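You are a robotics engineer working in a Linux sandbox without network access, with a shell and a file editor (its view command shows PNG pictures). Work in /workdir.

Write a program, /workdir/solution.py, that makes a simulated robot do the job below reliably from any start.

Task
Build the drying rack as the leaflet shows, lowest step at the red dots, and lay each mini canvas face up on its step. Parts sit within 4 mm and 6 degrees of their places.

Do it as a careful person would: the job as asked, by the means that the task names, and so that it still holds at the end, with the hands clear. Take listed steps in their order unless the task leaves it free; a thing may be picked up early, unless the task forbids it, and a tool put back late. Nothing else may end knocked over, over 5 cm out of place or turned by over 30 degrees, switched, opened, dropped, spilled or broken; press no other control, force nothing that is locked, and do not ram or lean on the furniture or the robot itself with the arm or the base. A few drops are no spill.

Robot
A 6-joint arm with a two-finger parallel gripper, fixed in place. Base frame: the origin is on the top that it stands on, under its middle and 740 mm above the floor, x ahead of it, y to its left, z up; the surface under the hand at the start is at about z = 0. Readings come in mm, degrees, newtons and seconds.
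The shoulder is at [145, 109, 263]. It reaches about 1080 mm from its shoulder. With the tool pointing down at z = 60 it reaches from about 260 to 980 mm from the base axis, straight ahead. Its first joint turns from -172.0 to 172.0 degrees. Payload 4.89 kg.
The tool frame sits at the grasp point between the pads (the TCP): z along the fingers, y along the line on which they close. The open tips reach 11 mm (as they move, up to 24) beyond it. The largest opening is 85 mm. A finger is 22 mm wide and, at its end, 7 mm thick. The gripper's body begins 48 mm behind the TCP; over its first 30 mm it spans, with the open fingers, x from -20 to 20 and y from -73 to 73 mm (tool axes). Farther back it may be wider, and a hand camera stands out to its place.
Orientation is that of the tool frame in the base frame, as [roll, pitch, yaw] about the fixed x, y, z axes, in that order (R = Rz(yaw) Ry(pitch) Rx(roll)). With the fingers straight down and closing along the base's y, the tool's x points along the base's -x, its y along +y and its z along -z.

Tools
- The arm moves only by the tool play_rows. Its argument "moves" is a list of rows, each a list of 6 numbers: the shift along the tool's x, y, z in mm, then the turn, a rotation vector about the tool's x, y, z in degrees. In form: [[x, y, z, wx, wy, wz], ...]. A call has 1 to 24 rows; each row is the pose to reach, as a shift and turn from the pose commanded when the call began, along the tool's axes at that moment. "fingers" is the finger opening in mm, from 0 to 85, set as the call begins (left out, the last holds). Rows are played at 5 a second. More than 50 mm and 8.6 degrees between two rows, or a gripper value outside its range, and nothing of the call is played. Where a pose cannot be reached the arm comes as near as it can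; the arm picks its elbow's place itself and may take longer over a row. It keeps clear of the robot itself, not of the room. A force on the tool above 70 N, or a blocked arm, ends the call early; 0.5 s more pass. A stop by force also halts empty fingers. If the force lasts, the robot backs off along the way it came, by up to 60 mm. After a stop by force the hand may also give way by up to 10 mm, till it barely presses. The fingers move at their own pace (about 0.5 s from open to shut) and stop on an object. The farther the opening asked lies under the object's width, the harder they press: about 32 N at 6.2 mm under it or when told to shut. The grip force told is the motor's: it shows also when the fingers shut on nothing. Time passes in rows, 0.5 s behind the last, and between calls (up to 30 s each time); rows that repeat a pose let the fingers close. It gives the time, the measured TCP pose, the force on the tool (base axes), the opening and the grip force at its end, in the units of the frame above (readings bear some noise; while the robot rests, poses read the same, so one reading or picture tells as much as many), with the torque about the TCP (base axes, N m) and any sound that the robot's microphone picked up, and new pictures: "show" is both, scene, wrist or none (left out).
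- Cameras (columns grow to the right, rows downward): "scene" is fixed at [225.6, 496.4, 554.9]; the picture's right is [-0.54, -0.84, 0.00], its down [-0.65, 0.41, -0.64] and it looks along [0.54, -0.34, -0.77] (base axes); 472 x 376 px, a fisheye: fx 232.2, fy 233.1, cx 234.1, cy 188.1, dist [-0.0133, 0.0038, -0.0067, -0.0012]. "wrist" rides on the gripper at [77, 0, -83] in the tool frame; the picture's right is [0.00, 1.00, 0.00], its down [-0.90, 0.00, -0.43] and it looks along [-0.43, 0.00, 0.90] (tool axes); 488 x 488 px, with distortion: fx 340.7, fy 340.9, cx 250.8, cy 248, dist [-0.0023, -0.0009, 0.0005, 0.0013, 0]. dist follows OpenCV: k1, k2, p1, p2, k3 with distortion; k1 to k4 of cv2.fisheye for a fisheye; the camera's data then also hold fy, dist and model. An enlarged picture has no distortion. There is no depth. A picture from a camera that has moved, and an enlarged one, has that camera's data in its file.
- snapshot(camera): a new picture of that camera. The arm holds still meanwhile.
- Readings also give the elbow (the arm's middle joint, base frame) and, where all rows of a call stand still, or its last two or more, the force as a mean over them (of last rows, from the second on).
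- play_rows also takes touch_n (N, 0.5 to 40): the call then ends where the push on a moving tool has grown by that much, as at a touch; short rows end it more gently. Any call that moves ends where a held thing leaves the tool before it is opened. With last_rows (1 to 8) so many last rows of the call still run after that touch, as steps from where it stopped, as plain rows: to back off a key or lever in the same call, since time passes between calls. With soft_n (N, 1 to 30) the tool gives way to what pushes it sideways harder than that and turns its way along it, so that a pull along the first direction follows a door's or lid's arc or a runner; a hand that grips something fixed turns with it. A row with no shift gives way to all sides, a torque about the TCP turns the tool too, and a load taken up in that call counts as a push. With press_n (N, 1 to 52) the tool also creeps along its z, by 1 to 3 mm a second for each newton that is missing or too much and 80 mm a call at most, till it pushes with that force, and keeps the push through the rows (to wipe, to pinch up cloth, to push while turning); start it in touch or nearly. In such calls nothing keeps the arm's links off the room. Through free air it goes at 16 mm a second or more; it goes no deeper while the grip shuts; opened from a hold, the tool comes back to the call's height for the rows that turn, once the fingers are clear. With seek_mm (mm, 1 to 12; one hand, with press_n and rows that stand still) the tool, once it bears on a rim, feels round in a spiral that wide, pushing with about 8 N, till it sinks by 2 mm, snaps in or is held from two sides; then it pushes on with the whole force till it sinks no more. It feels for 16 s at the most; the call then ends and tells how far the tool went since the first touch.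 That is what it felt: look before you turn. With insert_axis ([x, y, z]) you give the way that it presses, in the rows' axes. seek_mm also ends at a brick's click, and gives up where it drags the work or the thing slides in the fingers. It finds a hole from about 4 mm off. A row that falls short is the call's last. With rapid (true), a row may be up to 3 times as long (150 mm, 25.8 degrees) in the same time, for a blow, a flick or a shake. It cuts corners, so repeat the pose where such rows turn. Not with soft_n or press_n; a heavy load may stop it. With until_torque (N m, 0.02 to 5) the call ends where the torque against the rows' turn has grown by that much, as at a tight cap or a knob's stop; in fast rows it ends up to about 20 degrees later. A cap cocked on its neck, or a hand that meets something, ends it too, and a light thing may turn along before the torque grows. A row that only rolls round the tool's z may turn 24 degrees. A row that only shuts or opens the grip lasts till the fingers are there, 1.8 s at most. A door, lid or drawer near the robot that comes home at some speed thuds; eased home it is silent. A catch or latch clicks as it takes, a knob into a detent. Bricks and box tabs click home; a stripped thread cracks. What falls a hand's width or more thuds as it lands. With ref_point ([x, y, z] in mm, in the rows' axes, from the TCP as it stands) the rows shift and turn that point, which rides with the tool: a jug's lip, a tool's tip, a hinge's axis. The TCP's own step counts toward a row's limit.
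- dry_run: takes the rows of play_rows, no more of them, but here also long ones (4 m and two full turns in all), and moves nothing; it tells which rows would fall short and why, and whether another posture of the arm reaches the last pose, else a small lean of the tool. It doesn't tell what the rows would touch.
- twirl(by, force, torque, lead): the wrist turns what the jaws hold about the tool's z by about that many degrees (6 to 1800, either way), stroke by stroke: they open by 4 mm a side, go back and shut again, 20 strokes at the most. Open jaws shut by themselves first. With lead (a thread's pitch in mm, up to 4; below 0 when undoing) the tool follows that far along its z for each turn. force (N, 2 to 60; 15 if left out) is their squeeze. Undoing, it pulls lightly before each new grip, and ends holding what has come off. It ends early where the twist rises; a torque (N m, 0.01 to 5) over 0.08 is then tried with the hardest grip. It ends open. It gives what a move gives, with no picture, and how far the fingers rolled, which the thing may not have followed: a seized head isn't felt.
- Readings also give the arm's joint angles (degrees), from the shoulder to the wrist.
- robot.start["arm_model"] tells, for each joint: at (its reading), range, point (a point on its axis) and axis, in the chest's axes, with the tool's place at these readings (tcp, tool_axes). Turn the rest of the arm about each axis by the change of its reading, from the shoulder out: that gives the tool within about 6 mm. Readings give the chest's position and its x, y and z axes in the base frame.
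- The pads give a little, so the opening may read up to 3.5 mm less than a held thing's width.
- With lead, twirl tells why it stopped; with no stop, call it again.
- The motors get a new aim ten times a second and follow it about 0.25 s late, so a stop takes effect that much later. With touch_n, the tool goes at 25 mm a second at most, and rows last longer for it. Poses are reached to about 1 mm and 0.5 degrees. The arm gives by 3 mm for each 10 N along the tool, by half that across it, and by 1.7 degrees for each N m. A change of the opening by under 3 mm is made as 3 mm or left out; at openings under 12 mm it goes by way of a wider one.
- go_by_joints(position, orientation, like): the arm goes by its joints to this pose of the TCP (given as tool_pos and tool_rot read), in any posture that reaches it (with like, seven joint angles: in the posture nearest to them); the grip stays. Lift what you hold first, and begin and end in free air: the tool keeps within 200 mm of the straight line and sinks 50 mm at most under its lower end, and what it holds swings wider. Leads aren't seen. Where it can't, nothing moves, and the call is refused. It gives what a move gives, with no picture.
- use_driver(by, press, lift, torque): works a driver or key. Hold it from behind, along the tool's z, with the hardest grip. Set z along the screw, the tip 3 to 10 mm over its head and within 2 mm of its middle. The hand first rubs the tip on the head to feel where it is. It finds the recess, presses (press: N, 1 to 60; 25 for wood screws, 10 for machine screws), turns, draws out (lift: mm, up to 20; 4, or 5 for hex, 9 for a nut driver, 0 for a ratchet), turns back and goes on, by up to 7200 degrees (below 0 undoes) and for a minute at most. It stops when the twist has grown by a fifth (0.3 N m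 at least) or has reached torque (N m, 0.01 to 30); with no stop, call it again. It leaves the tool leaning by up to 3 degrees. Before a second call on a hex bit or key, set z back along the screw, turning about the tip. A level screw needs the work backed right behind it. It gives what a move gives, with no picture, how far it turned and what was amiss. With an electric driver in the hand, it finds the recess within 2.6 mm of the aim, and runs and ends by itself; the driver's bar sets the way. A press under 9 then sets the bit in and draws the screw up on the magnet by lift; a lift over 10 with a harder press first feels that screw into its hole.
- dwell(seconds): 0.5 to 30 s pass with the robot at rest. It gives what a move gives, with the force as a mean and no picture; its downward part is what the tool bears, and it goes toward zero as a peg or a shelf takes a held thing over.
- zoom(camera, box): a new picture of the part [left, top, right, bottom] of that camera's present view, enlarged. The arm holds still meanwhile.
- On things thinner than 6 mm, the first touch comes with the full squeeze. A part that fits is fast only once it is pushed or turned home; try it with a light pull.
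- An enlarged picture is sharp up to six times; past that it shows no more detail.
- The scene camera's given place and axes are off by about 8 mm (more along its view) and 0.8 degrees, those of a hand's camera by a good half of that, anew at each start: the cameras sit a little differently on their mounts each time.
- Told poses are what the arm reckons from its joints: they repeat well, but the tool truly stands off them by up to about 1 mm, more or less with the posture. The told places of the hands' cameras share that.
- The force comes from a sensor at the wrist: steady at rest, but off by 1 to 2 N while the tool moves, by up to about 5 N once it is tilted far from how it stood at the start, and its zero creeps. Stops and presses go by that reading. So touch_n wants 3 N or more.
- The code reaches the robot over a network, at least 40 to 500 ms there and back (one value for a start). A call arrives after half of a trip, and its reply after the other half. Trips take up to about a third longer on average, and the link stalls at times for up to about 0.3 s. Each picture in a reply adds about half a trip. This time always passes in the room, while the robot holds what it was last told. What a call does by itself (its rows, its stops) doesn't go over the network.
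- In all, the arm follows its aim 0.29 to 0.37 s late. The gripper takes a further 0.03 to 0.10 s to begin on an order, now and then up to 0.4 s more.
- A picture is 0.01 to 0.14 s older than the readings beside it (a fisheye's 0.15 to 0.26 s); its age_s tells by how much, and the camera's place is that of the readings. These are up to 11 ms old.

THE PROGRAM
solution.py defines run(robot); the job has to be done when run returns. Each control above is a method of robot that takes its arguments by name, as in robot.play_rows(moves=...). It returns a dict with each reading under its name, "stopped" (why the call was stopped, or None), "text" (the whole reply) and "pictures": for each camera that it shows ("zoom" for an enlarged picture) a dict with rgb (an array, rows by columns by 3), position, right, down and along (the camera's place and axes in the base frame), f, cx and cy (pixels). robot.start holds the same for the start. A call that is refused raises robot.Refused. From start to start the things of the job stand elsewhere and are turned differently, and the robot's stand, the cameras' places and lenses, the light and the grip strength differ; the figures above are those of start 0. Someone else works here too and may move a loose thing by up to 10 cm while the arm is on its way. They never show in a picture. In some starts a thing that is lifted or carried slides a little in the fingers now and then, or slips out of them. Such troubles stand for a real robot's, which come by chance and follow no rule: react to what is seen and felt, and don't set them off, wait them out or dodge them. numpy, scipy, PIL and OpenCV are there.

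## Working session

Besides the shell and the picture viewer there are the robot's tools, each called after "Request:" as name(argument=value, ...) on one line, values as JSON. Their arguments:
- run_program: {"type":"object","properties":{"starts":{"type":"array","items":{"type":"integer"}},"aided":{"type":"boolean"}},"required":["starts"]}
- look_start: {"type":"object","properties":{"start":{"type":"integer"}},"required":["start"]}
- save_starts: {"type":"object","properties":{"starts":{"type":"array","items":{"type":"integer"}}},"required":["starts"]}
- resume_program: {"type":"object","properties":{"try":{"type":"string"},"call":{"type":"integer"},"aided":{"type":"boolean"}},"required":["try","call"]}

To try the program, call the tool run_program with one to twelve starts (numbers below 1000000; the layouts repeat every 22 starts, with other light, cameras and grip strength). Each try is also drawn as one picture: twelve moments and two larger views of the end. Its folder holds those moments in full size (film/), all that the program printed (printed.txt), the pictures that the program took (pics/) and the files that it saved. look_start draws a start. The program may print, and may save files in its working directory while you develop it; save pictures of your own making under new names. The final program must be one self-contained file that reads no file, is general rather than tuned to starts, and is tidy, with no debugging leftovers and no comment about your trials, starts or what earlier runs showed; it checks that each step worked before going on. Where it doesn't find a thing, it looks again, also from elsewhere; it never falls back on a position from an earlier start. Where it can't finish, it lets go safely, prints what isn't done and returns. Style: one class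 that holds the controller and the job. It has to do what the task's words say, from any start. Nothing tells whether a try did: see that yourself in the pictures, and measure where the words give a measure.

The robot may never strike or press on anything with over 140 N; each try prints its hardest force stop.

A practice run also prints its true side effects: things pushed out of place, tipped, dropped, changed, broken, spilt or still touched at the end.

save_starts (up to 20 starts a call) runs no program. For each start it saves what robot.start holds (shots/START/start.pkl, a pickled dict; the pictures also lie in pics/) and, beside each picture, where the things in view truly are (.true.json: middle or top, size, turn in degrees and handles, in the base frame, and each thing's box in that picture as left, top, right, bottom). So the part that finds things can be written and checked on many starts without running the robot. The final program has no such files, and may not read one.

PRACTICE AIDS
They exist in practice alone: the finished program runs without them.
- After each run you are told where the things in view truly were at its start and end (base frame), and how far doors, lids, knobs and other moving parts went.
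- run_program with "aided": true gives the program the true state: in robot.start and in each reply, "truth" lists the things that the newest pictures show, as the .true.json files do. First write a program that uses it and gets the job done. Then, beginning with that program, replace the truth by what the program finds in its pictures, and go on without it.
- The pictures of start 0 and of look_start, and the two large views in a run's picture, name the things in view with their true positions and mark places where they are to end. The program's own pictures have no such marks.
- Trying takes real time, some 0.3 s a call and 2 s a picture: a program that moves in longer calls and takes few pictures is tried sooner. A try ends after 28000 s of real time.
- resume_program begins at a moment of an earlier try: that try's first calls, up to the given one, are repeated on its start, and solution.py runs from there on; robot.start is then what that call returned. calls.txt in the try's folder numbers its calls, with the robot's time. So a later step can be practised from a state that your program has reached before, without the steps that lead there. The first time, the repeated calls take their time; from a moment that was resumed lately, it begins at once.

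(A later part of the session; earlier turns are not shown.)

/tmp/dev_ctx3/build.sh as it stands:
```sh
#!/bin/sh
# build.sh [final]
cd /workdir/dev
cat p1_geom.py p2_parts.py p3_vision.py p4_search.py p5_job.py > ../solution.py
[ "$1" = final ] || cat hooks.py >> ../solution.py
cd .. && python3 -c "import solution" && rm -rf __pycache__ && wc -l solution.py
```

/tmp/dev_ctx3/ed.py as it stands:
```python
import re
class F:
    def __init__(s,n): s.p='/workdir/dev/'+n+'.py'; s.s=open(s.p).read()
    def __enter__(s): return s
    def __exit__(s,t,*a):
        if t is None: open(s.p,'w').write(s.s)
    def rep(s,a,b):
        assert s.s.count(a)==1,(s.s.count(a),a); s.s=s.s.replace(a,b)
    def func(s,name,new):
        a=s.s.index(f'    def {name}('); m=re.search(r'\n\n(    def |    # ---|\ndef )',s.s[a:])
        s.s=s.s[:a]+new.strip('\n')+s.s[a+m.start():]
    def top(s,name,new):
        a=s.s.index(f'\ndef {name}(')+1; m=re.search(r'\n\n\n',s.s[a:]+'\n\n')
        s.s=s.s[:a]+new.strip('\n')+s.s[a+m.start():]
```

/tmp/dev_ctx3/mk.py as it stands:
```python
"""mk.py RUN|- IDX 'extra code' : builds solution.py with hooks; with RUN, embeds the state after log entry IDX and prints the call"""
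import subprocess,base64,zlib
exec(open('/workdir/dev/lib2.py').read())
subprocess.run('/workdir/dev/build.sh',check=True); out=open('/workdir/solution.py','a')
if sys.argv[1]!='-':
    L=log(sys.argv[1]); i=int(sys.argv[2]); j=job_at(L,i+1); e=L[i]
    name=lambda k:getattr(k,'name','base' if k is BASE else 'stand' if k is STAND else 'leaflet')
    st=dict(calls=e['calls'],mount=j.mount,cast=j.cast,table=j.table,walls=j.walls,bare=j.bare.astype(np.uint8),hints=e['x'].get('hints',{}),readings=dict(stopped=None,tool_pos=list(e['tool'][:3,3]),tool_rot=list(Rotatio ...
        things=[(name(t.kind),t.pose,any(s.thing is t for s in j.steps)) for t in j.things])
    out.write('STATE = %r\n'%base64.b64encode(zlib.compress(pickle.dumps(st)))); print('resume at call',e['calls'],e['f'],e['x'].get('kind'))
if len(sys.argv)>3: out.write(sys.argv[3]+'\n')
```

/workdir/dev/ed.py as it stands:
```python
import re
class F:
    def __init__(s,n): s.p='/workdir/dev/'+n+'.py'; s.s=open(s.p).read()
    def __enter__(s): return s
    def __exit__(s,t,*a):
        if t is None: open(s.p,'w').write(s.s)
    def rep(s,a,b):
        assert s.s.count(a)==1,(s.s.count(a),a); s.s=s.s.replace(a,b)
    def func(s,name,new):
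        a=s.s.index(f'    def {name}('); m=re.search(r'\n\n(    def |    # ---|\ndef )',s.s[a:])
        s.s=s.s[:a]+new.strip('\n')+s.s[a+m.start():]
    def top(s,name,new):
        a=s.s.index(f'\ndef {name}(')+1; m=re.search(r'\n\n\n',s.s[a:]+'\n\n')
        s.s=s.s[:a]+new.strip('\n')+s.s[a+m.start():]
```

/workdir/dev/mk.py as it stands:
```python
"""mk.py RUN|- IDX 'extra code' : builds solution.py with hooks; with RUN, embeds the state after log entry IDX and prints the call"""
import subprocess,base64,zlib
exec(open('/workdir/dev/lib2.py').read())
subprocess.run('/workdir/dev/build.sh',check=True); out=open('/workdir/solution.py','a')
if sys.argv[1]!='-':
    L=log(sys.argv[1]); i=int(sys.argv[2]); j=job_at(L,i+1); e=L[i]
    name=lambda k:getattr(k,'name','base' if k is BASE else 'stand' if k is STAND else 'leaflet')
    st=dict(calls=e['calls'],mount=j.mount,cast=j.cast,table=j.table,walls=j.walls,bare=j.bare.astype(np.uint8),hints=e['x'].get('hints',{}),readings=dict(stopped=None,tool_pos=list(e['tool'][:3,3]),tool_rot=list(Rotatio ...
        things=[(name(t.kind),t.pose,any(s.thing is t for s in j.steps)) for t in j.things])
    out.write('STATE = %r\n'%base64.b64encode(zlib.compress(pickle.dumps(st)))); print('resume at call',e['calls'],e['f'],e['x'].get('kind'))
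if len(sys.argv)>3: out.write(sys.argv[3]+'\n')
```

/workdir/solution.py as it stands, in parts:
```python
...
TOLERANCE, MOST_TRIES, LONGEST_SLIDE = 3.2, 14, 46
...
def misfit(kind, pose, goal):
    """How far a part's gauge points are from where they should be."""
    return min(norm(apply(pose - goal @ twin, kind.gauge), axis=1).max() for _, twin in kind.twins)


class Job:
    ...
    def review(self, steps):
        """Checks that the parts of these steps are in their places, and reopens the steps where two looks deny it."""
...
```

```bash
cd /workdir && cat > /tmp/e.py <<'E'
import sys; sys.path.insert(0,'/workdir/dev')
from ed import F
with F('p5_job') as f:
    f.rep("TOLERANCE, MOST_TRIES, LONGEST_SLIDE = 3.2, 14, 46","WELL_PLACED, STILL_PLACED = 2.4, 3.4\nMOST_TRIES, LONGEST_SLIDE = 14, 46")
    f.rep("def review(self, steps):","def review(self, steps, tolerance=STILL_PLACED):")
    f.rep("misfit(step.kind, pose, goal) > TOLERANCE)","misfit(step.kind, pose, goal) > tolerance)")
    f.rep("misfit(step.kind, pose, goal) < TOLERANCE else","misfit(step.kind, pose, goal) < tolerance else")
    f.rep("if misfit(step.kind, thing.pose, goal) < TOLERANCE:","if misfit(step.kind, thing.pose, goal) < WELL_PLACED:")
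    f.rep("            self.review([step])","            self.review([step], WELL_PLACED if step.tries < 3 else STILL_PLACED)")
E
python3 /tmp/e.py; python3 dev/mk.py - 0; grep -c TOLERANCE solution.py
```

```text
1665 solution.py
0
```

Request:
run_program(starts=[44,45,46,47,48,49,50,51,52,53,54,55], aided=true)

```text
start 44: the program ran to its end; ended at 836 s after 403 calls; force stops 0; side effects: none; picture: runs/036_start44/film.png
truly, at the start (base frame, mm): drip tray middle [315.0, -144.0, 15.0], turned -88.0 degrees; stepped side middle [327.0, 279.0, 72.0], turned -106.0 degrees; stepped side middle [315.0, 236.0, 72.0], turned -106.0 degrees; wooden rail middle [235.0, 481.0, 14.0], turned -104.0 degrees; wooden rail middle [270.0, 472.0, 14.0], turned -104.0 degrees; wooden rail middle [305.0, 463.0, 14.0], turned -104.0 degrees; wooden rail middle [340.0, 454.0, 14.0], turned -104.0 degrees; wooden rail middle [375.0, 445.0, 14.0], turned -104.0 degrees; wooden rail middle [410.0, 437.0, 14.0], turned -104.0 degrees; green mini canvas middle [357.0, -340.0, 9.0], turned -122.0 degrees; magenta mini canvas middle [546.0, -328.0, 9.0], turned -19.0 degrees; violet mini canvas middle [236.0, -345.0, 9.0], turned -96.0 degrees; leaflet middle [563.0, -11.0, 133.0], turned -86.0 degrees
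truly, at the end (base frame, mm): drip tray middle [311.0, 67.0, 44.0], turned -90.0 degrees; stepped side middle [310.0, 155.0, 77.0], turned -90.0 degrees; stepped side middle [310.0, -21.0, 77.0], turned -90.0 degrees; wooden rail middle [398.0, 66.0, 137.0], turned 90.0 degrees; wooden rail middle [366.0, 67.0, 137.0], turned 90.0 degrees; wooden rail middle [326.0, 66.0, 107.0], turned 90.0 degrees; wooden rail middle [294.0, 67.0, 107.0], turned 90.0 degrees; wooden rail middle [255.0, 67.0, 77.0], turned 90.0 degrees; wooden rail middle [223.0, 66.0, 77.0], turned -90.0 degrees; green mini canvas middle [239.0, 67.0, 91.0], turned -90.0 degrees; magenta mini canvas middle [310.0, 66.0, 121.0], turned -90.0 degrees; violet mini canvas middle [382.0, 66.0, 151.0], turned -90.0 degrees; leaflet middle [563.0, -11.0, 133.0], turned -86.0 degrees; oak base middle [310.0, 67.0, 18.0], turned -90.0 degrees; side stand middle [321.0, 257.0, 13.0], turned -106.0 degrees
The rack is built and the canvases lie on it.

start 45: the program ran to its end; ended at 806 s after 429 calls; force stops 0; side effects: none; picture: runs/036_start45/film.png
truly, at the start (base frame, mm): drip tray middle [284.0, -355.0, 15.0], turned -101.0 degrees; stepped side middle [352.0, 75.0, 72.0], turned -97.0 degrees; stepped side middle [347.0, 30.0, 72.0], turned -97.0 degrees; wooden rail middle [254.0, 231.0, 14.0], turned -69.0 degrees; wooden rail middle [288.0, 244.0, 14.0], turned -69.0 degrees; wooden rail middle [321.0, 257.0, 14.0], turned -69.0 degrees; wooden rail middle [355.0, 270.0, 14.0], turned -69.0 degrees; wooden rail middle [388.0, 283.0, 14.0], turned -69.0 degrees; wooden rail middle [422.0, 296.0, 14.0], turned -69.0 degrees; green mini canvas middle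 [382.0, -583.0, 9.0], turned -75.0 degrees; magenta mini canvas middle [531.0, -543.0, 9.0], turned -53.0 degrees; violet mini canvas middle [209.0, -552.0, 9.0], turned -127.0 degrees; leaflet middle [579.0, -214.0, 133.0], turned -90.0 degrees; oak base middle [310.0, -133.0, 18.0], turned -90.0 degrees
truly, at the end (base frame, mm): drip tray middle [309.0, -133.0, 44.0], turned -90.0 degrees; stepped side middle [310.0, -45.0, 77.0], turned -90.0 degrees; stepped side middle [311.0, -221.0, 77.0], turned -90.0 degrees; wooden rail middle [223.0, -133.0, 77.0], turned 90.0 degrees; wooden rail middle [254.0, -133.0, 77.0], turned 90.0 degrees; wooden rail middle [295.0, -133.0, 107.0], turned 90.0 degrees; wooden rail middle [326.0, -133.0, 107.0], turned 90.0 degrees; wooden rail middle [366.0, -132.0, 137.0], turned 90.0 degrees; wooden rail middle [399.0, -133.0, 137.0], turned 90.0 degrees; green mini canvas middle [238.0, -134.0, 91.0], turned -90.0 degrees; magenta mini canvas middle [310.0, -134.0, 121.0], turned -90.0 degrees; violet mini canvas middle [382.0, -132.0, 151.0], turned -90.0 degrees; leaflet middle [579.0, -214.0, 133.0], turned -90.0 degrees; oak base middle [310.0, -133.0, 18.0], turned -90.0 degrees; side stand middle [349.0, 52.0, 13.0], turned -97.0 degrees
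Taking up the violet canvas again: the violet canvas is not where it was
The rack is built and the canvases lie on it.

start 46: the program ran to its end; ended at 943 s after 417 calls; force stops 0; side effects: none; picture: runs/036_start46/film.png
truly, at the start (base frame, mm): drip tray middle [490.0, 1.0, 15.0], turned -42.0 degrees; stepped side middle [208.0, 300.0, 72.0], turned -51.0 degrees; stepped side middle [237.0, 265.0, 72.0], turned -51.0 degrees; wooden rail middle [8.0, 410.0, 14.0], turned -61.0 degrees; wooden rail middle [39.0, 427.0, 14.0], turned -61.0 degrees; wooden rail middle [71.0, 444.0, 14.0], turned -61.0 degrees; wooden rail middle [102.0, 462.0, 14.0], turned -61.0 degrees; wooden rail middle [134.0, 479.0, 14.0], turned -61.0 degrees; wooden rail middle [166.0, 496.0, 14.0], turned -61.0 degrees; green mini canvas middle [696.0, -157.0, 9.0], turned 162.0 degrees; magenta mini canvas middle [767.0, 45.0, 9.0], turned -12.0 degrees; violet mini canvas middle [406.0, -219.0, 9.0], turned -161.0 degrees; leaflet middle [549.0, 276.0, 133.0], turned -45.0 degrees; oak base middle [313.0, 125.0, 18.0], turned -45.0 degrees
truly, at the end (base frame, mm): drip tray middle [312.0, 125.0, 44.0], turned 135.0 degrees; stepped side middle [251.0, 187.0, 77.0], turned -45.0 degrees; stepped side middle [376.0, 63.0, 77.0], turned -45.0 degrees; wooden rail middle [375.0, 188.0, 137.0], turned 135.0 degrees; wooden rail middle [353.0, 165.0, 137.0], turned 135.0 degrees; wooden rail middle [325.0, 137.0, 107.0], turned 135.0 degrees; wooden rail middle [274.0, 86.0, 77.0], turned 135.0 degrees; wooden rail middle [252.0, 63.0, 77.0], turned 135.0 degrees; wooden rail middle [302.0, 114.0, 107.0], turned 135.0 degrees; green mini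 canvas middle [263.0, 74.0, 91.0], turned -45.0 degrees; magenta mini canvas middle [313.0, 125.0, 121.0], turned -45.0 degrees; violet mini canvas middle [364.0, 176.0, 151.0], turned -44.0 degrees; leaflet middle [549.0, 276.0, 133.0], turned -45.0 degrees; oak base middle [313.0, 125.0, 18.0], turned -45.0 degrees; side stand middle [223.0, 283.0, 13.0], turned -51.0 degrees
Taking up the side again: the side slid in the fingers
The rack is built and the canvases lie on it.

start 47: the program ran to its end; ended at 933 s after 470 calls; force stops 0; side effects: none; picture: runs/036_start47/film.png
truly, at the start (base frame, mm): drip tray middle [230.0, -359.0, 15.0], turned -98.0 degrees; stepped side middle [302.0, 84.0, 72.0], turned -86.0 degrees; stepped side middle [306.0, 39.0, 72.0], turned -86.0 degrees; wooden rail middle [181.0, 329.0, 14.0], turned -126.0 degrees; wooden rail middle [211.0, 308.0, 14.0], turned -126.0 degrees; wooden rail middle [240.0, 287.0, 14.0], turned -126.0 degrees; wooden rail middle [269.0, 266.0, 14.0], turned -126.0 degrees; wooden rail middle [298.0, 245.0, 14.0], turned -126.0 degrees; wooden rail middle [327.0, 224.0, 14.0], turned -126.0 degrees; green mini canvas middle [365.0, -560.0, 9.0], turned -94.0 degrees; magenta mini canvas middle [575.0, -435.0, 9.0], turned -56.0 degrees; violet mini canvas middle [131.0, -555.0, 9.0], turned -111.0 degrees; leaflet middle [573.0, -95.0, 133.0], turned -87.0 degrees; oak base middle [310.0, -133.0, 18.0], turned -90.0 degrees; side stand middle [304.0, 61.0, 13.0], turned -86.0 degrees
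truly, at the end (base frame, mm): drip tray middle [311.0, -133.0, 44.0], turned -90.0 degrees; stepped side middle [310.0, -45.0, 77.0], turned -90.0 degrees; stepped side middle [310.0, -221.0, 77.0], turned -90.0 degrees; wooden rail middle [398.0, -133.0, 137.0], turned 90.0 degrees; wooden rail middle [366.0, -133.0, 137.0], turned 90.0 degrees; wooden rail middle [326.0, -134.0, 107.0], turned -90.0 degrees; wooden rail middle [294.0, -133.0, 107.0], turned 90.0 degrees; wooden rail middle [254.0, -133.0, 77.0], turned 90.0 degrees; wooden rail middle [222.0, -133.0, 77.0], turned 90.0 degrees; green mini canvas middle [238.0, -133.0, 91.0], turned -90.0 degrees; magenta mini canvas middle [311.0, -134.0, 121.0], turned -90.0 degrees; violet mini canvas middle [383.0, -133.0, 151.0], turned -90.0 degrees; oak base middle [310.0, -133.0, 18.0], turned -90.0 degrees; leaflet middle [573.0, -95.0, 133.0], turned -87.0 degrees; side stand middle [304.0, 62.0, 13.0], turned -86.0 degrees
Taking up the rail again: the rail slipped out
Taking up the magenta canvas again: the magenta canvas is not where it was
The rack is built and the canvases lie on it.

start 48: the program ran to its end; ended at 779 s after 405 calls; force stops 0; side effects: none; picture: runs/036_start48/film.png
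truly, at the start (base frame, mm): drip tray middle [339.0, -154.0, 15.0], turned -91.0 degrees; stepped side middle [328.0, 276.0, 72.0], turned -101.0 degrees; stepped side middle [319.0, 232.0, 72.0], turned -101.0 degrees; wooden rail middle [196.0, 490.0, 14.0], turned -111.0 degrees; wooden rail middle [230.0, 477.0, 14.0], turned -111.0 degrees; wooden rail middle [263.0, 464.0, 14.0], turned -111.0 degrees; wooden rail middle [297.0, 452.0, 14.0], turned -111.0 degrees; wooden rail middle [331.0, 439.0, 14.0], turned -111.0 degrees; wooden rail middle [364.0, 426.0, 14.0], turned -111.0 degrees; green mini canvas middle [333.0, -298.0, 9.0], turned -170.0 degrees; magenta mini canvas middle [585.0, -345.0, 9.0], turned -84.0 degrees; leaflet middle [574.0, 6.0, 133.0], turned -91.0 degrees; oak base middle [310.0, 67.0, 18.0], turned -90.0 degrees
truly, at the end (base frame, mm): drip tray middle [310.0, 67.0, 44.0], turned -90.0 degrees; stepped side middle [310.0, 155.0, 77.0], turned -90.0 degrees; stepped side middle [310.0, -21.0, 77.0], turned -90.0 degrees; wooden rail middle [398.0, 67.0, 137.0], turned 90.0 degrees; wooden rail middle [366.0, 68.0, 137.0], turned 90.0 degrees; wooden rail middle [326.0, 67.0, 107.0], turned 90.0 degrees; wooden rail middle [294.0, 68.0, 107.0], turned 90.0 degrees; wooden rail middle [254.0, 67.0, 77.0], turned 90.0 degrees; wooden rail middle [222.0, 67.0, 77.0], turned 90.0 degrees; green mini canvas middle [239.0, 67.0, 91.0], turned -90.0 degrees; magenta mini canvas middle [310.0, 68.0, 121.0], turned -90.0 degrees; violet mini canvas middle [382.0, 67.0, 151.0], turned -90.0 degrees; leaflet middle [574.0, 6.0, 133.0], turned -91.0 degrees; oak base middle [310.0, 67.0, 18.0], turned -90.0 degrees; side stand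 middle [324.0, 254.0, 13.0], turned -101.0 degrees
The rack is built and the canvases lie on it.

start 49: the program ran to its end; ended at 2937 s after 1163 calls; force stops 0; side effects: none; picture: runs/036_start49/film.png
truly, at the start (base frame, mm): drip tray middle [517.0, -116.0, 15.0], turned -44.0 degrees; stepped side middle [251.0, 235.0, 72.0], turned -44.0 degrees; stepped side middle [284.0, 204.0, 72.0], turned -44.0 degrees; wooden rail middle [106.0, 345.0, 14.0], turned -48.0 degrees; wooden rail middle [133.0, 369.0, 14.0], turned -48.0 degrees; wooden rail middle [160.0, 393.0, 14.0], turned -48.0 degrees; wooden rail middle [187.0, 417.0, 14.0], turned -48.0 degrees; wooden rail middle [213.0, 441.0, 14.0], turned -48.0 degrees; wooden rail middle [240.0, 466.0, 14.0], turned -48.0 degrees; green mini canvas middle [737.0, -238.0, 9.0], turned 127.0 degrees; magenta mini canvas middle [810.0, -135.0, 9.0], turned -45.0 degrees; violet mini canvas middle [583.0, -311.0, 9.0], turned -97.0 degrees; leaflet middle [621.0, 181.0, 133.0], turned -50.0 degrees; oak base middle [384.0, 54.0, 18.0], turned -45.0 degrees; side stand middle [268.0, 219.0, 13.0], turned -44.0 degrees
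truly, at the end (base frame, mm): drip tray middle [517.0, -116.0, 15.0], turned -44.0 degrees; stepped side middle [257.0, 230.0, 72.0], turned -46.0 degrees; stepped side middle [282.0, 183.0, 72.0], turned -46.0 degrees; wooden rail middle [106.0, 345.0, 14.0], turned -48.0 degrees; wooden rail middle [133.0, 369.0, 14.0], turned -48.0 degrees; wooden rail middle [160.0, 393.0, 14.0], turned -48.0 degrees; wooden rail middle [187.0, 417.0, 14.0], turned -48.0 degrees; wooden rail middle [213.0, 441.0, 14.0], turned -48.0 degrees; wooden rail middle [240.0, 466.0, 14.0], turned -48.0 degrees; green mini canvas middle [737.0, -238.0, 9.0], turned 127.0 degrees; magenta mini canvas middle [810.0, -135.0, 9.0], turned -45.0 degrees; violet mini canvas middle [583.0, -311.0, 9.0], turned -97.0 degrees; side stand middle [273.0, 213.0, 13.0], turned -46.0 degrees; oak base middle [384.0, 54.0, 18.0], turned -45.0 degrees; rail cradle middle [173.0, 405.0, 7.0], turned 42.0 degrees; leaflet middle [621.0, 181.0, 133.0], turned -50.0 degrees
Taking up the tray again: the tray is not where it was
Taking up the side again: the side is not where it was
Taking up the side again: the side slid in the fingers
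Taking up the side again: the side is not where it was
Not in place: tray, side, side, rail, rail, rail, rail, rail, rail, green canvas, magenta canvas, violet canvas

start 50: the program ran to its end; ended at 890 s after 432 calls; force stops 0; side effects: none; picture: runs/036_start50/film.png
truly, at the start (base frame, mm): drip tray middle [268.0, -362.0, 15.0], turned -90.0 degrees; stepped side middle [307.0, 73.0, 72.0], turned -83.0 degrees; stepped side middle [312.0, 29.0, 72.0], turned -83.0 degrees; wooden rail middle [273.0, 291.0, 14.0], turned -97.0 degrees; wooden rail middle [309.0, 286.0, 14.0], turned -97.0 degrees; wooden rail middle [344.0, 281.0, 14.0], turned -97.0 degrees; wooden rail middle [380.0, 277.0, 14.0], turned -97.0 degrees; wooden rail middle [416.0, 272.0, 14.0], turned -97.0 degrees; wooden rail middle [451.0, 267.0, 14.0], turned -97.0 degrees; green mini canvas middle [289.0, -552.0, 9.0], turned -94.0 degrees; magenta mini canvas middle [448.0, -569.0, 9.0], turned 172.0 degrees; violet mini canvas middle [206.0, -592.0, 9.0], turned 82.0 degrees; leaflet middle [564.0, -261.0, 133.0], turned -86.0 degrees; side stand middle [309.0, 51.0, 13.0], turned -83.0 degrees; oak base middle [310.0, -133.0, 18.0], turned -90.0 degrees; rail cradle middle [362.0, 279.0, 7.0], turned -7.0 degrees
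truly, at the end (base frame, mm): drip tray middle [308.0, -133.0, 44.0], turned 90.0 degrees; stepped side middle [310.0, -45.0, 77.0], turned -90.0 degrees; stepped side middle [310.0, -221.0, 77.0], turned -90.0 degrees; wooden rail middle [398.0, -133.0, 137.0], turned 90.0 degrees; wooden rail middle [326.0, -133.0, 107.0], turned 90.0 degrees; wooden rail middle [254.0, -133.0, 77.0], turned 90.0 degrees; wooden rail middle [222.0, -133.0, 77.0], turned 90.0 degrees; wooden rail middle [294.0, -133.0, 107.0], turned -90.0 degrees; wooden rail middle [366.0, -134.0, 137.0], turned 90.0 degrees; green mini canvas middle [238.0, -133.0, 91.0], turned -90.0 degrees; magenta mini canvas middle [310.0, -133.0, 121.0], turned -90.0 degrees; violet mini canvas middle [382.0, -133.0, 151.0], turned -90.0 degrees; leaflet middle [564.0, -261.0, 133.0], turned -86.0 degrees; oak base middle [310.0, -133.0, 18.0], turned -90.0 degrees; side stand middle [309.0, 51.0, 13.0], turned -83.0 degrees
Taking up the tray again: the tray is not where it was
The rack is built and the canvases lie on it.

start 51: the program ran to its end; ended at 4287 s after 1704 calls; force stops 0; side effects: none; picture: runs/036_start51/film.png
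truly, at the start (base frame, mm): drip tray middle [267.0, -355.0, 15.0], turned -93.0 degrees; stepped side middle [344.0, 86.0, 72.0], turned -83.0 degrees; stepped side middle [350.0, 41.0, 72.0], turned -83.0 degrees; wooden rail middle [157.0, 307.0, 14.0], turned -114.0 degrees; wooden rail middle [190.0, 293.0, 14.0], turned -114.0 degrees; wooden rail middle [223.0, 278.0, 14.0], turned -114.0 degrees; wooden rail middle [256.0, 263.0, 14.0], turned -114.0 degrees; wooden rail middle [289.0, 249.0, 14.0], turned -114.0 degrees; wooden rail middle [322.0, 234.0, 14.0], turned -114.0 degrees; green mini canvas middle [314.0, -539.0, 9.0], turned -98.0 degrees; magenta mini canvas middle [420.0, -619.0, 9.0], turned 93.0 degrees; violet mini canvas middle [149.0, -541.0, 9.0], turned 101.0 degrees; leaflet middle [568.0, -259.0, 133.0], turned -90.0 degrees; oak base middle [310.0, -133.0, 18.0], turned -90.0 degrees
truly, at the end (base frame, mm): drip tray middle [316.0, 5.0, 44.0], turned -45.0 degrees; stepped side middle [255.0, 68.0, 77.0], turned -45.0 degrees; stepped side middle [379.0, -57.0, 77.0], turned -45.0 degrees; wooden rail middle [357.0, 45.0, 137.0], turned 135.0 degrees; wooden rail middle [328.0, 17.0, 107.0], turned 135.0 degrees; wooden rail middle [306.0, -5.0, 107.0], turned 135.0 degrees; wooden rail middle [277.0, -33.0, 77.0], turned 135.0 degrees; wooden rail middle [255.0, -57.0, 77.0], turned 135.0 degrees; green mini canvas middle [314.0, -539.0, 9.0], turned -98.0 degrees; magenta mini canvas middle [420.0, -619.0, 9.0], turned 93.0 degrees; violet mini canvas middle [149.0, -541.0, 9.0], turned 101.0 degrees
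Taking up the rail again: the rail does not go down in its place
Taking up the rail again: the rail is not where it was
Taking up the rail again: the rail does not go down in its place
Taking up the tray again: no tray is to be seen
Taking up the tray again: the tray cannot be gripped
Taking up the side again: the side is not where it was
Taking up the side again: no side is to be seen
Not in place: tray, side, side, rail, rail, rail, rail, rail, rail, green canvas, magenta canvas, violet canvas

start 52: the program ran to its end; ended at 862 s after 406 calls; force stops 0; side effects: none; picture: runs/036_start52/film.png
truly, at the start (base frame, mm): drip tray middle [408.0, -123.0, 15.0], turned -47.0 degrees; stepped side middle [172.0, 278.0, 72.0], turned -47.0 degrees; stepped side middle [203.0, 245.0, 72.0], turned -47.0 degrees; wooden rail middle [-2.0, 366.0, 14.0], turned -51.0 degrees; wooden rail middle [26.0, 389.0, 14.0], turned -51.0 degrees; wooden rail middle [54.0, 411.0, 14.0], turned -51.0 degrees; wooden rail middle [82.0, 434.0, 14.0], turned -51.0 degrees; wooden rail middle [109.0, 457.0, 14.0], turned -51.0 degrees; wooden rail middle [137.0, 480.0, 14.0], turned -51.0 degrees; green mini canvas middle [690.0, -174.0, 9.0], turned -155.0 degrees; magenta mini canvas middle [708.0, 13.0, 9.0], turned 31.0 degrees; violet mini canvas middle [530.0, -318.0, 9.0], turned -159.0 degrees; leaflet middle [478.0, 331.0, 133.0], turned -42.0 degrees; oak base middle [313.0, 125.0, 18.0], turned -45.0 degrees
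truly, at the end (base frame, mm): drip tray middle [314.0, 126.0, 44.0], turned 135.0 degrees; stepped side middle [251.0, 188.0, 77.0], turned -45.0 degrees; stepped side middle [376.0, 63.0, 77.0], turned -45.0 degrees; wooden rail middle [376.0, 188.0, 137.0], turned 135.0 degrees; wooden rail middle [325.0, 137.0, 107.0], turned 135.0 degrees; wooden rail middle [274.0, 86.0, 77.0], turned 135.0 degrees; wooden rail middle [251.0, 64.0, 77.0], turned 135.0 degrees; wooden rail middle [302.0, 114.0, 107.0], turned 135.0 degrees; wooden rail middle [353.0, 165.0, 137.0], turned 135.0 degrees; green mini canvas middle [263.0, 74.0, 91.0], turned -45.0 degrees; magenta mini canvas middle [313.0, 125.0, 121.0], turned -45.0 degrees; violet mini canvas middle [365.0, 177.0, 151.0], turned -45.0 degrees; leaflet middle [478.0, 331.0, 133.0], turned -42.0 degrees; oak base middle [313.0, 125.0, 18.0], turned -45.0 degrees; side stand middle [187.0, 262.0, 13.0], turned -47.0 degrees
The rack is built and the canvases lie on it.

start 53: the program ran to its end; ended at 838 s after 401 calls; force stops 0; side effects: none; picture: runs/036_start53/film.png
truly, at the start (base frame, mm): drip tray middle [483.0, -2.0, 15.0], turned -46.0 degrees; stepped side middle [171.0, 286.0, 72.0], turned -35.0 degrees; stepped side middle [208.0, 260.0, 72.0], turned -35.0 degrees; wooden rail middle [35.0, 394.0, 14.0], turned -33.0 degrees; wooden rail middle [55.0, 424.0, 14.0], turned -33.0 degrees; wooden rail middle [74.0, 455.0, 14.0], turned -33.0 degrees; wooden rail middle [94.0, 485.0, 14.0], turned -33.0 degrees; wooden rail middle [113.0, 515.0, 14.0], turned -33.0 degrees; wooden rail middle [132.0, 546.0, 14.0], turned -33.0 degrees; green mini canvas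 middle [588.0, -174.0, 9.0], turned -54.0 degrees; magenta mini canvas middle [714.0, -5.0, 9.0], turned -163.0 degrees; violet mini canvas middle [431.0, -247.0, 9.0], turned -27.0 degrees; side stand middle [190.0, 273.0, 13.0], turned -35.0 degrees; leaflet middle [538.0, 276.0, 133.0], turned -48.0 degrees; rail cradle middle [84.0, 470.0, 7.0], turned 57.0 degrees
truly, at the end (base frame, mm): drip tray middle [313.0, 124.0, 44.0], turned 135.0 degrees; stepped side middle [252.0, 188.0, 77.0], turned -45.0 degrees; stepped side middle [376.0, 63.0, 77.0], turned -45.0 degrees; wooden rail middle [252.0, 63.0, 77.0], turned 135.0 degrees; wooden rail middle [274.0, 86.0, 77.0], turned 135.0 degrees; wooden rail middle [303.0, 114.0, 107.0], turned 135.0 degrees; wooden rail middle [326.0, 136.0, 107.0], turned 135.0 degrees; wooden rail middle [354.0, 164.0, 137.0], turned 135.0 degrees; wooden rail middle [377.0, 187.0, 137.0], turned 135.0 degrees; green mini canvas middle [264.0, 73.0, 91.0], turned -45.0 degrees; magenta mini canvas middle [315.0, 125.0, 121.0], turned -45.0 degrees; violet mini canvas middle [365.0, 175.0, 151.0], turned -45.0 degrees; leaflet middle [538.0, 276.0, 133.0], turned -48.0 degrees; oak base middle [313.0, 125.0, 18.0], turned -45.0 degrees; side stand middle [190.0, 272.0, 13.0], turned -35.0 degrees
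The rack is built and the canvases lie on it.

start 54: the program ran to its end; ended at 1330 s after 619 calls; force stops 0; side effects: none; picture: runs/036_start54/film.png
truly, at the start (base frame, mm): drip tray middle [467.0, -24.0, 15.0], turned -46.0 degrees; stepped side middle [183.0, 298.0, 72.0], turned -38.0 degrees; stepped side middle [219.0, 270.0, 72.0], turned -38.0 degrees; wooden rail middle [57.0, 388.0, 14.0], turned -30.0 degrees; wooden rail middle [75.0, 419.0, 14.0], turned -30.0 degrees; wooden rail middle [93.0, 450.0, 14.0], turned -30.0 degrees; wooden rail middle [111.0, 481.0, 14.0], turned -30.0 degrees; wooden rail middle [129.0, 513.0, 14.0], turned -30.0 degrees; wooden rail middle [147.0, 544.0, 14.0], turned -30.0 degrees; green mini canvas middle [645.0, -169.0, 9.0], turned -39.0 degrees; magenta mini canvas middle [764.0, 11.0, 9.0], turned 30.0 degrees; violet mini canvas middle [431.0, -302.0, 9.0], turned 65.0 degrees; leaflet middle [593.0, 226.0, 133.0], turned -43.0 degrees; oak base middle [313.0, 125.0, 18.0], turned -45.0 degrees
truly, at the end (base frame, mm): drip tray middle [313.0, 124.0, 44.0], turned 135.0 degrees; stepped side middle [376.0, 63.0, 77.0], turned -45.0 degrees; stepped side middle [252.0, 188.0, 77.0], turned -45.0 degrees; wooden rail middle [252.0, 63.0, 77.0], turned 135.0 degrees; wooden rail middle [275.0, 86.0, 77.0], turned 135.0 degrees; wooden rail middle [302.0, 114.0, 107.0], turned 135.0 degrees; wooden rail middle [325.0, 137.0, 107.0], turned 135.0 degrees; wooden rail middle [354.0, 165.0, 137.0], turned 135.0 degrees; wooden rail middle [376.0, 187.0, 137.0], turned 135.0 degrees; green mini canvas middle [263.0, 73.0, 91.0], turned -45.0 degrees; magenta mini canvas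 middle [313.0, 126.0, 121.0], turned -45.0 degrees; violet mini canvas middle [364.0, 176.0, 151.0], turned -45.0 degrees; leaflet middle [592.0, 226.0, 133.0], turned -43.0 degrees; oak base middle [313.0, 125.0, 18.0], turned -45.0 degrees; side stand middle [262.0, 282.0, 31.0], turned -62.0 degrees
Taking up the side again: the side slipped out
Taking up the rail again: the rail does not go down in its place
Taking up the magenta canvas again: there is no clear way
The rack is built and the canvases lie on it.

start 55: the program ran to its end; ended at 976 s after 463 calls; force stops 0; side effects: none; picture: runs/036_start55/film.png
truly, at the start (base frame, mm): drip tray middle [468.0, -40.0, 15.0], turned -48.0 degrees; stepped side middle [157.0, 274.0, 72.0], turned -33.0 degrees; stepped side middle [195.0, 250.0, 72.0], turned -33.0 degrees; wooden rail middle [28.0, 403.0, 14.0], turned -44.0 degrees; wooden rail middle [53.0, 429.0, 14.0], turned -44.0 degrees; wooden rail middle [78.0, 455.0, 14.0], turned -44.0 degrees; wooden rail middle [103.0, 482.0, 14.0], turned -44.0 degrees; wooden rail middle [128.0, 508.0, 14.0], turned -44.0 degrees; wooden rail middle [152.0, 534.0, 14.0], turned -44.0 degrees; green mini canvas middle [602.0, -167.0, 9.0], turned -38.0 degrees; magenta mini canvas middle [722.0, -45.0, 9.0], turned -37.0 degrees; violet mini canvas middle [518.0, -297.0, 9.0], turned -14.0 degrees; leaflet middle [536.0, 245.0, 133.0], turned -44.0 degrees; oak base middle [313.0, 125.0, 18.0], turned -45.0 degrees
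truly, at the end (base frame, mm): drip tray middle [313.0, 126.0, 44.0], turned 135.0 degrees; stepped side middle [251.0, 188.0, 77.0], turned -45.0 degrees; stepped side middle [376.0, 63.0, 77.0], turned -45.0 degrees; wooden rail middle [251.0, 64.0, 77.0], turned 135.0 degrees; wooden rail middle [274.0, 86.0, 77.0], turned 135.0 degrees; wooden rail middle [302.0, 114.0, 107.0], turned 135.0 degrees; wooden rail middle [324.0, 137.0, 107.0], turned 135.0 degrees; wooden rail middle [353.0, 165.0, 137.0], turned 135.0 degrees; wooden rail middle [375.0, 188.0, 137.0], turned 135.0 degrees; green mini canvas middle [263.0, 74.0, 91.0], turned -45.0 degrees; magenta mini canvas middle [313.0, 125.0, 121.0], turned -45.0 degrees; violet mini canvas middle [364.0, 176.0, 151.0], turned -45.0 degrees; leaflet middle [536.0, 245.0, 133.0], turned -44.0 degrees; oak base middle [313.0, 125.0, 18.0], turned -45.0 degrees; side stand middle [176.0, 262.0, 13.0], turned -33.0 degrees
Taking up the green canvas again: the green canvas is not where it was
Taking up the magenta canvas again: the magenta canvas slipped out
The rack is built and the canvases lie on it.
```

```bash
cd /workdir; python3 dev/rep.py b 036 | cut -c1-700
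```

```text
036_start44 t836 END 12 seen worst 1.4 rail 
036_start45 t805 END 12 seen worst 1.1 violet canvas tray.. z-2.2 | side.. z10.0 | viol <<680 the violet canvas is not where it was')>> | viol rec.. z-0.5
036_start46 t943 END 12 seen worst 1.2 rail side. (hand q0.34/0.60 [1.1 -0.3 0.6 p-0.6 y0.1]) <<210 the side slid in the fingers')>> | side. z1.2.. z-0.7
036_start47 t933 END 12 seen worst 1.5 magenta canvas side. (hand q0.40/0.49 [-2.3 0.6 1.6 p1.6 y0.4]). z-0.7 | rail. <<438 the rail slipped out')>> | rail rec.. z-0.3 | mage <<735 the magenta canvas is not where it was')>> | mage rec. (hand q0.40/0.69 [0.2 0.6 -0.7 p-3.0 y0.1]). z-0.7
036_start48 t779 END 12 seen worst 1.1 magenta canvas 
036_start49 t2937 END 11 seen worst 477.6 green canvas tray <<157 the tray is not where it was')>> | tray rec <<206 the tray is not where it was')>> | tray rec <<255 the tray is not where it was')>> | tray rec <<304 the tray is not where it was')>> | tray rec <<353 the tray is not where it was')>> | tray rec <<402 the tray is not where it was')>> | tray rec <<451 the tray is not where it was')>> | tray rec <<500 the tray is not where it was')>> | tray rec <<549 the tray is not where it was')>> | tray rec <<598 the tray is not where it was')>> | tray rec <<647 the tray is not where it was')>> | tray rec <<696 the tray is not where it was')>> | tray rec <<745 the tray is not where it was')>> |
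036_start50 t890 END 12 seen worst 2.0 tray tray <<157 the tray is not where it was')>> | tray rec.. z1.1
036_start51 t4287 ? side. (hand q0.39/0.54 [-1.2 0.1 1.3 p0.5 y0.1]). z0.0 | rail. <<540 the rail does not go down in its place')>> | rail (hand q0.20/0.32 [21.1 7.8 29.8 p2.7 y29.1]). rec <<662 >> | rail rec. <<732 the rail is not where it was')>> | rail rec.... z34.6 <<836 the rail does not go down in its place')>> | rail z105.9. rec <<941 >> | tray rec rec <<1099 o tray is to be seen')>> | tray!16 rec <<1219 o tray is to be seen')>> | tray!16 rec <<1339 o tray is to be seen')>> | tray!2 rec <<1446 he tray cannot be gripped')>> | side rec. <<1517 the side is not where it was')>> | side rec. <<1680 the side is not where it was')>> | side rec!16 rec <<2043 o side is to be seen')>> | side rec
036_start52 t862 END 12 seen worst 1.6 violet canvas 
036_start53 t838 END 12 seen worst 2.2 green canvas side.. z10.2
036_start54 t1330 END 12 seen worst 1.7 rail side. <<213 the side slipped out')>> | side rec.. z0.0 | side rec. (hand q0.32/0.63 [-2.0 54.8 5.9 p1.3 y1.2]).. z0.1 | rail. (hand q0.30/0.32 [-19.7 1.5 0.6 p-0.5 y-6.7]) <<532 the rail does not go down in its place')>> | rail (hand q0.31/0.29 [-20.3 -1.1 0.4 p-0.3 y0.2]). rec.. z0.1 | mage. <<928 ere is no clear way')>> | mage. z0.6 <<943 ere is no clear way')>> | mage.. z-1.5 <<999 >>
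036_start55 t975 END 12 seen worst 1.2 rail gree <<590 the green canvas is not where it was')>> | gree rec.. z-0.5 | mage. <<688 the magenta canvas slipped out')>> | mage rec.. z-0.1 | viol. (hand q0.55/0.73 [-0.4 -0.6 0.6 p-0.6 y-0.1]). z-0.8
```

```bash
cd /workdir; ls; ls dev; wc -l dev/p*.py
```

```text
dev
dev_v1
mont.py
pics
runs
shots
solution.py
start0
tab.py
aided1.py
ba.py
build.sh
cal
cal0.npy
cases.pkl
collect.py
collect_full.py
data.py
ed.py
events.py
hooks.py
lib.py
lib2.py
meas.py
mk.py
p1_geom.py
p2_parts.py
p3_vision.py
p4_search.py
p5_job.py
reach.py
rep.py
showlog.py
slips.py
t_along.py
t_cal.py
t_close.py
t_cls.py
t_col.py
t_dims.py
t_hand.py
t_leaf.py
t_leaf2.py
t_ov.py
t_search.py
t_stop.py
  211 dev/p1_geom.py
  217 dev/p2_parts.py
  194 dev/p3_vision.py
  235 dev/p4_search.py
  705 dev/p5_job.py
 1562 total
```

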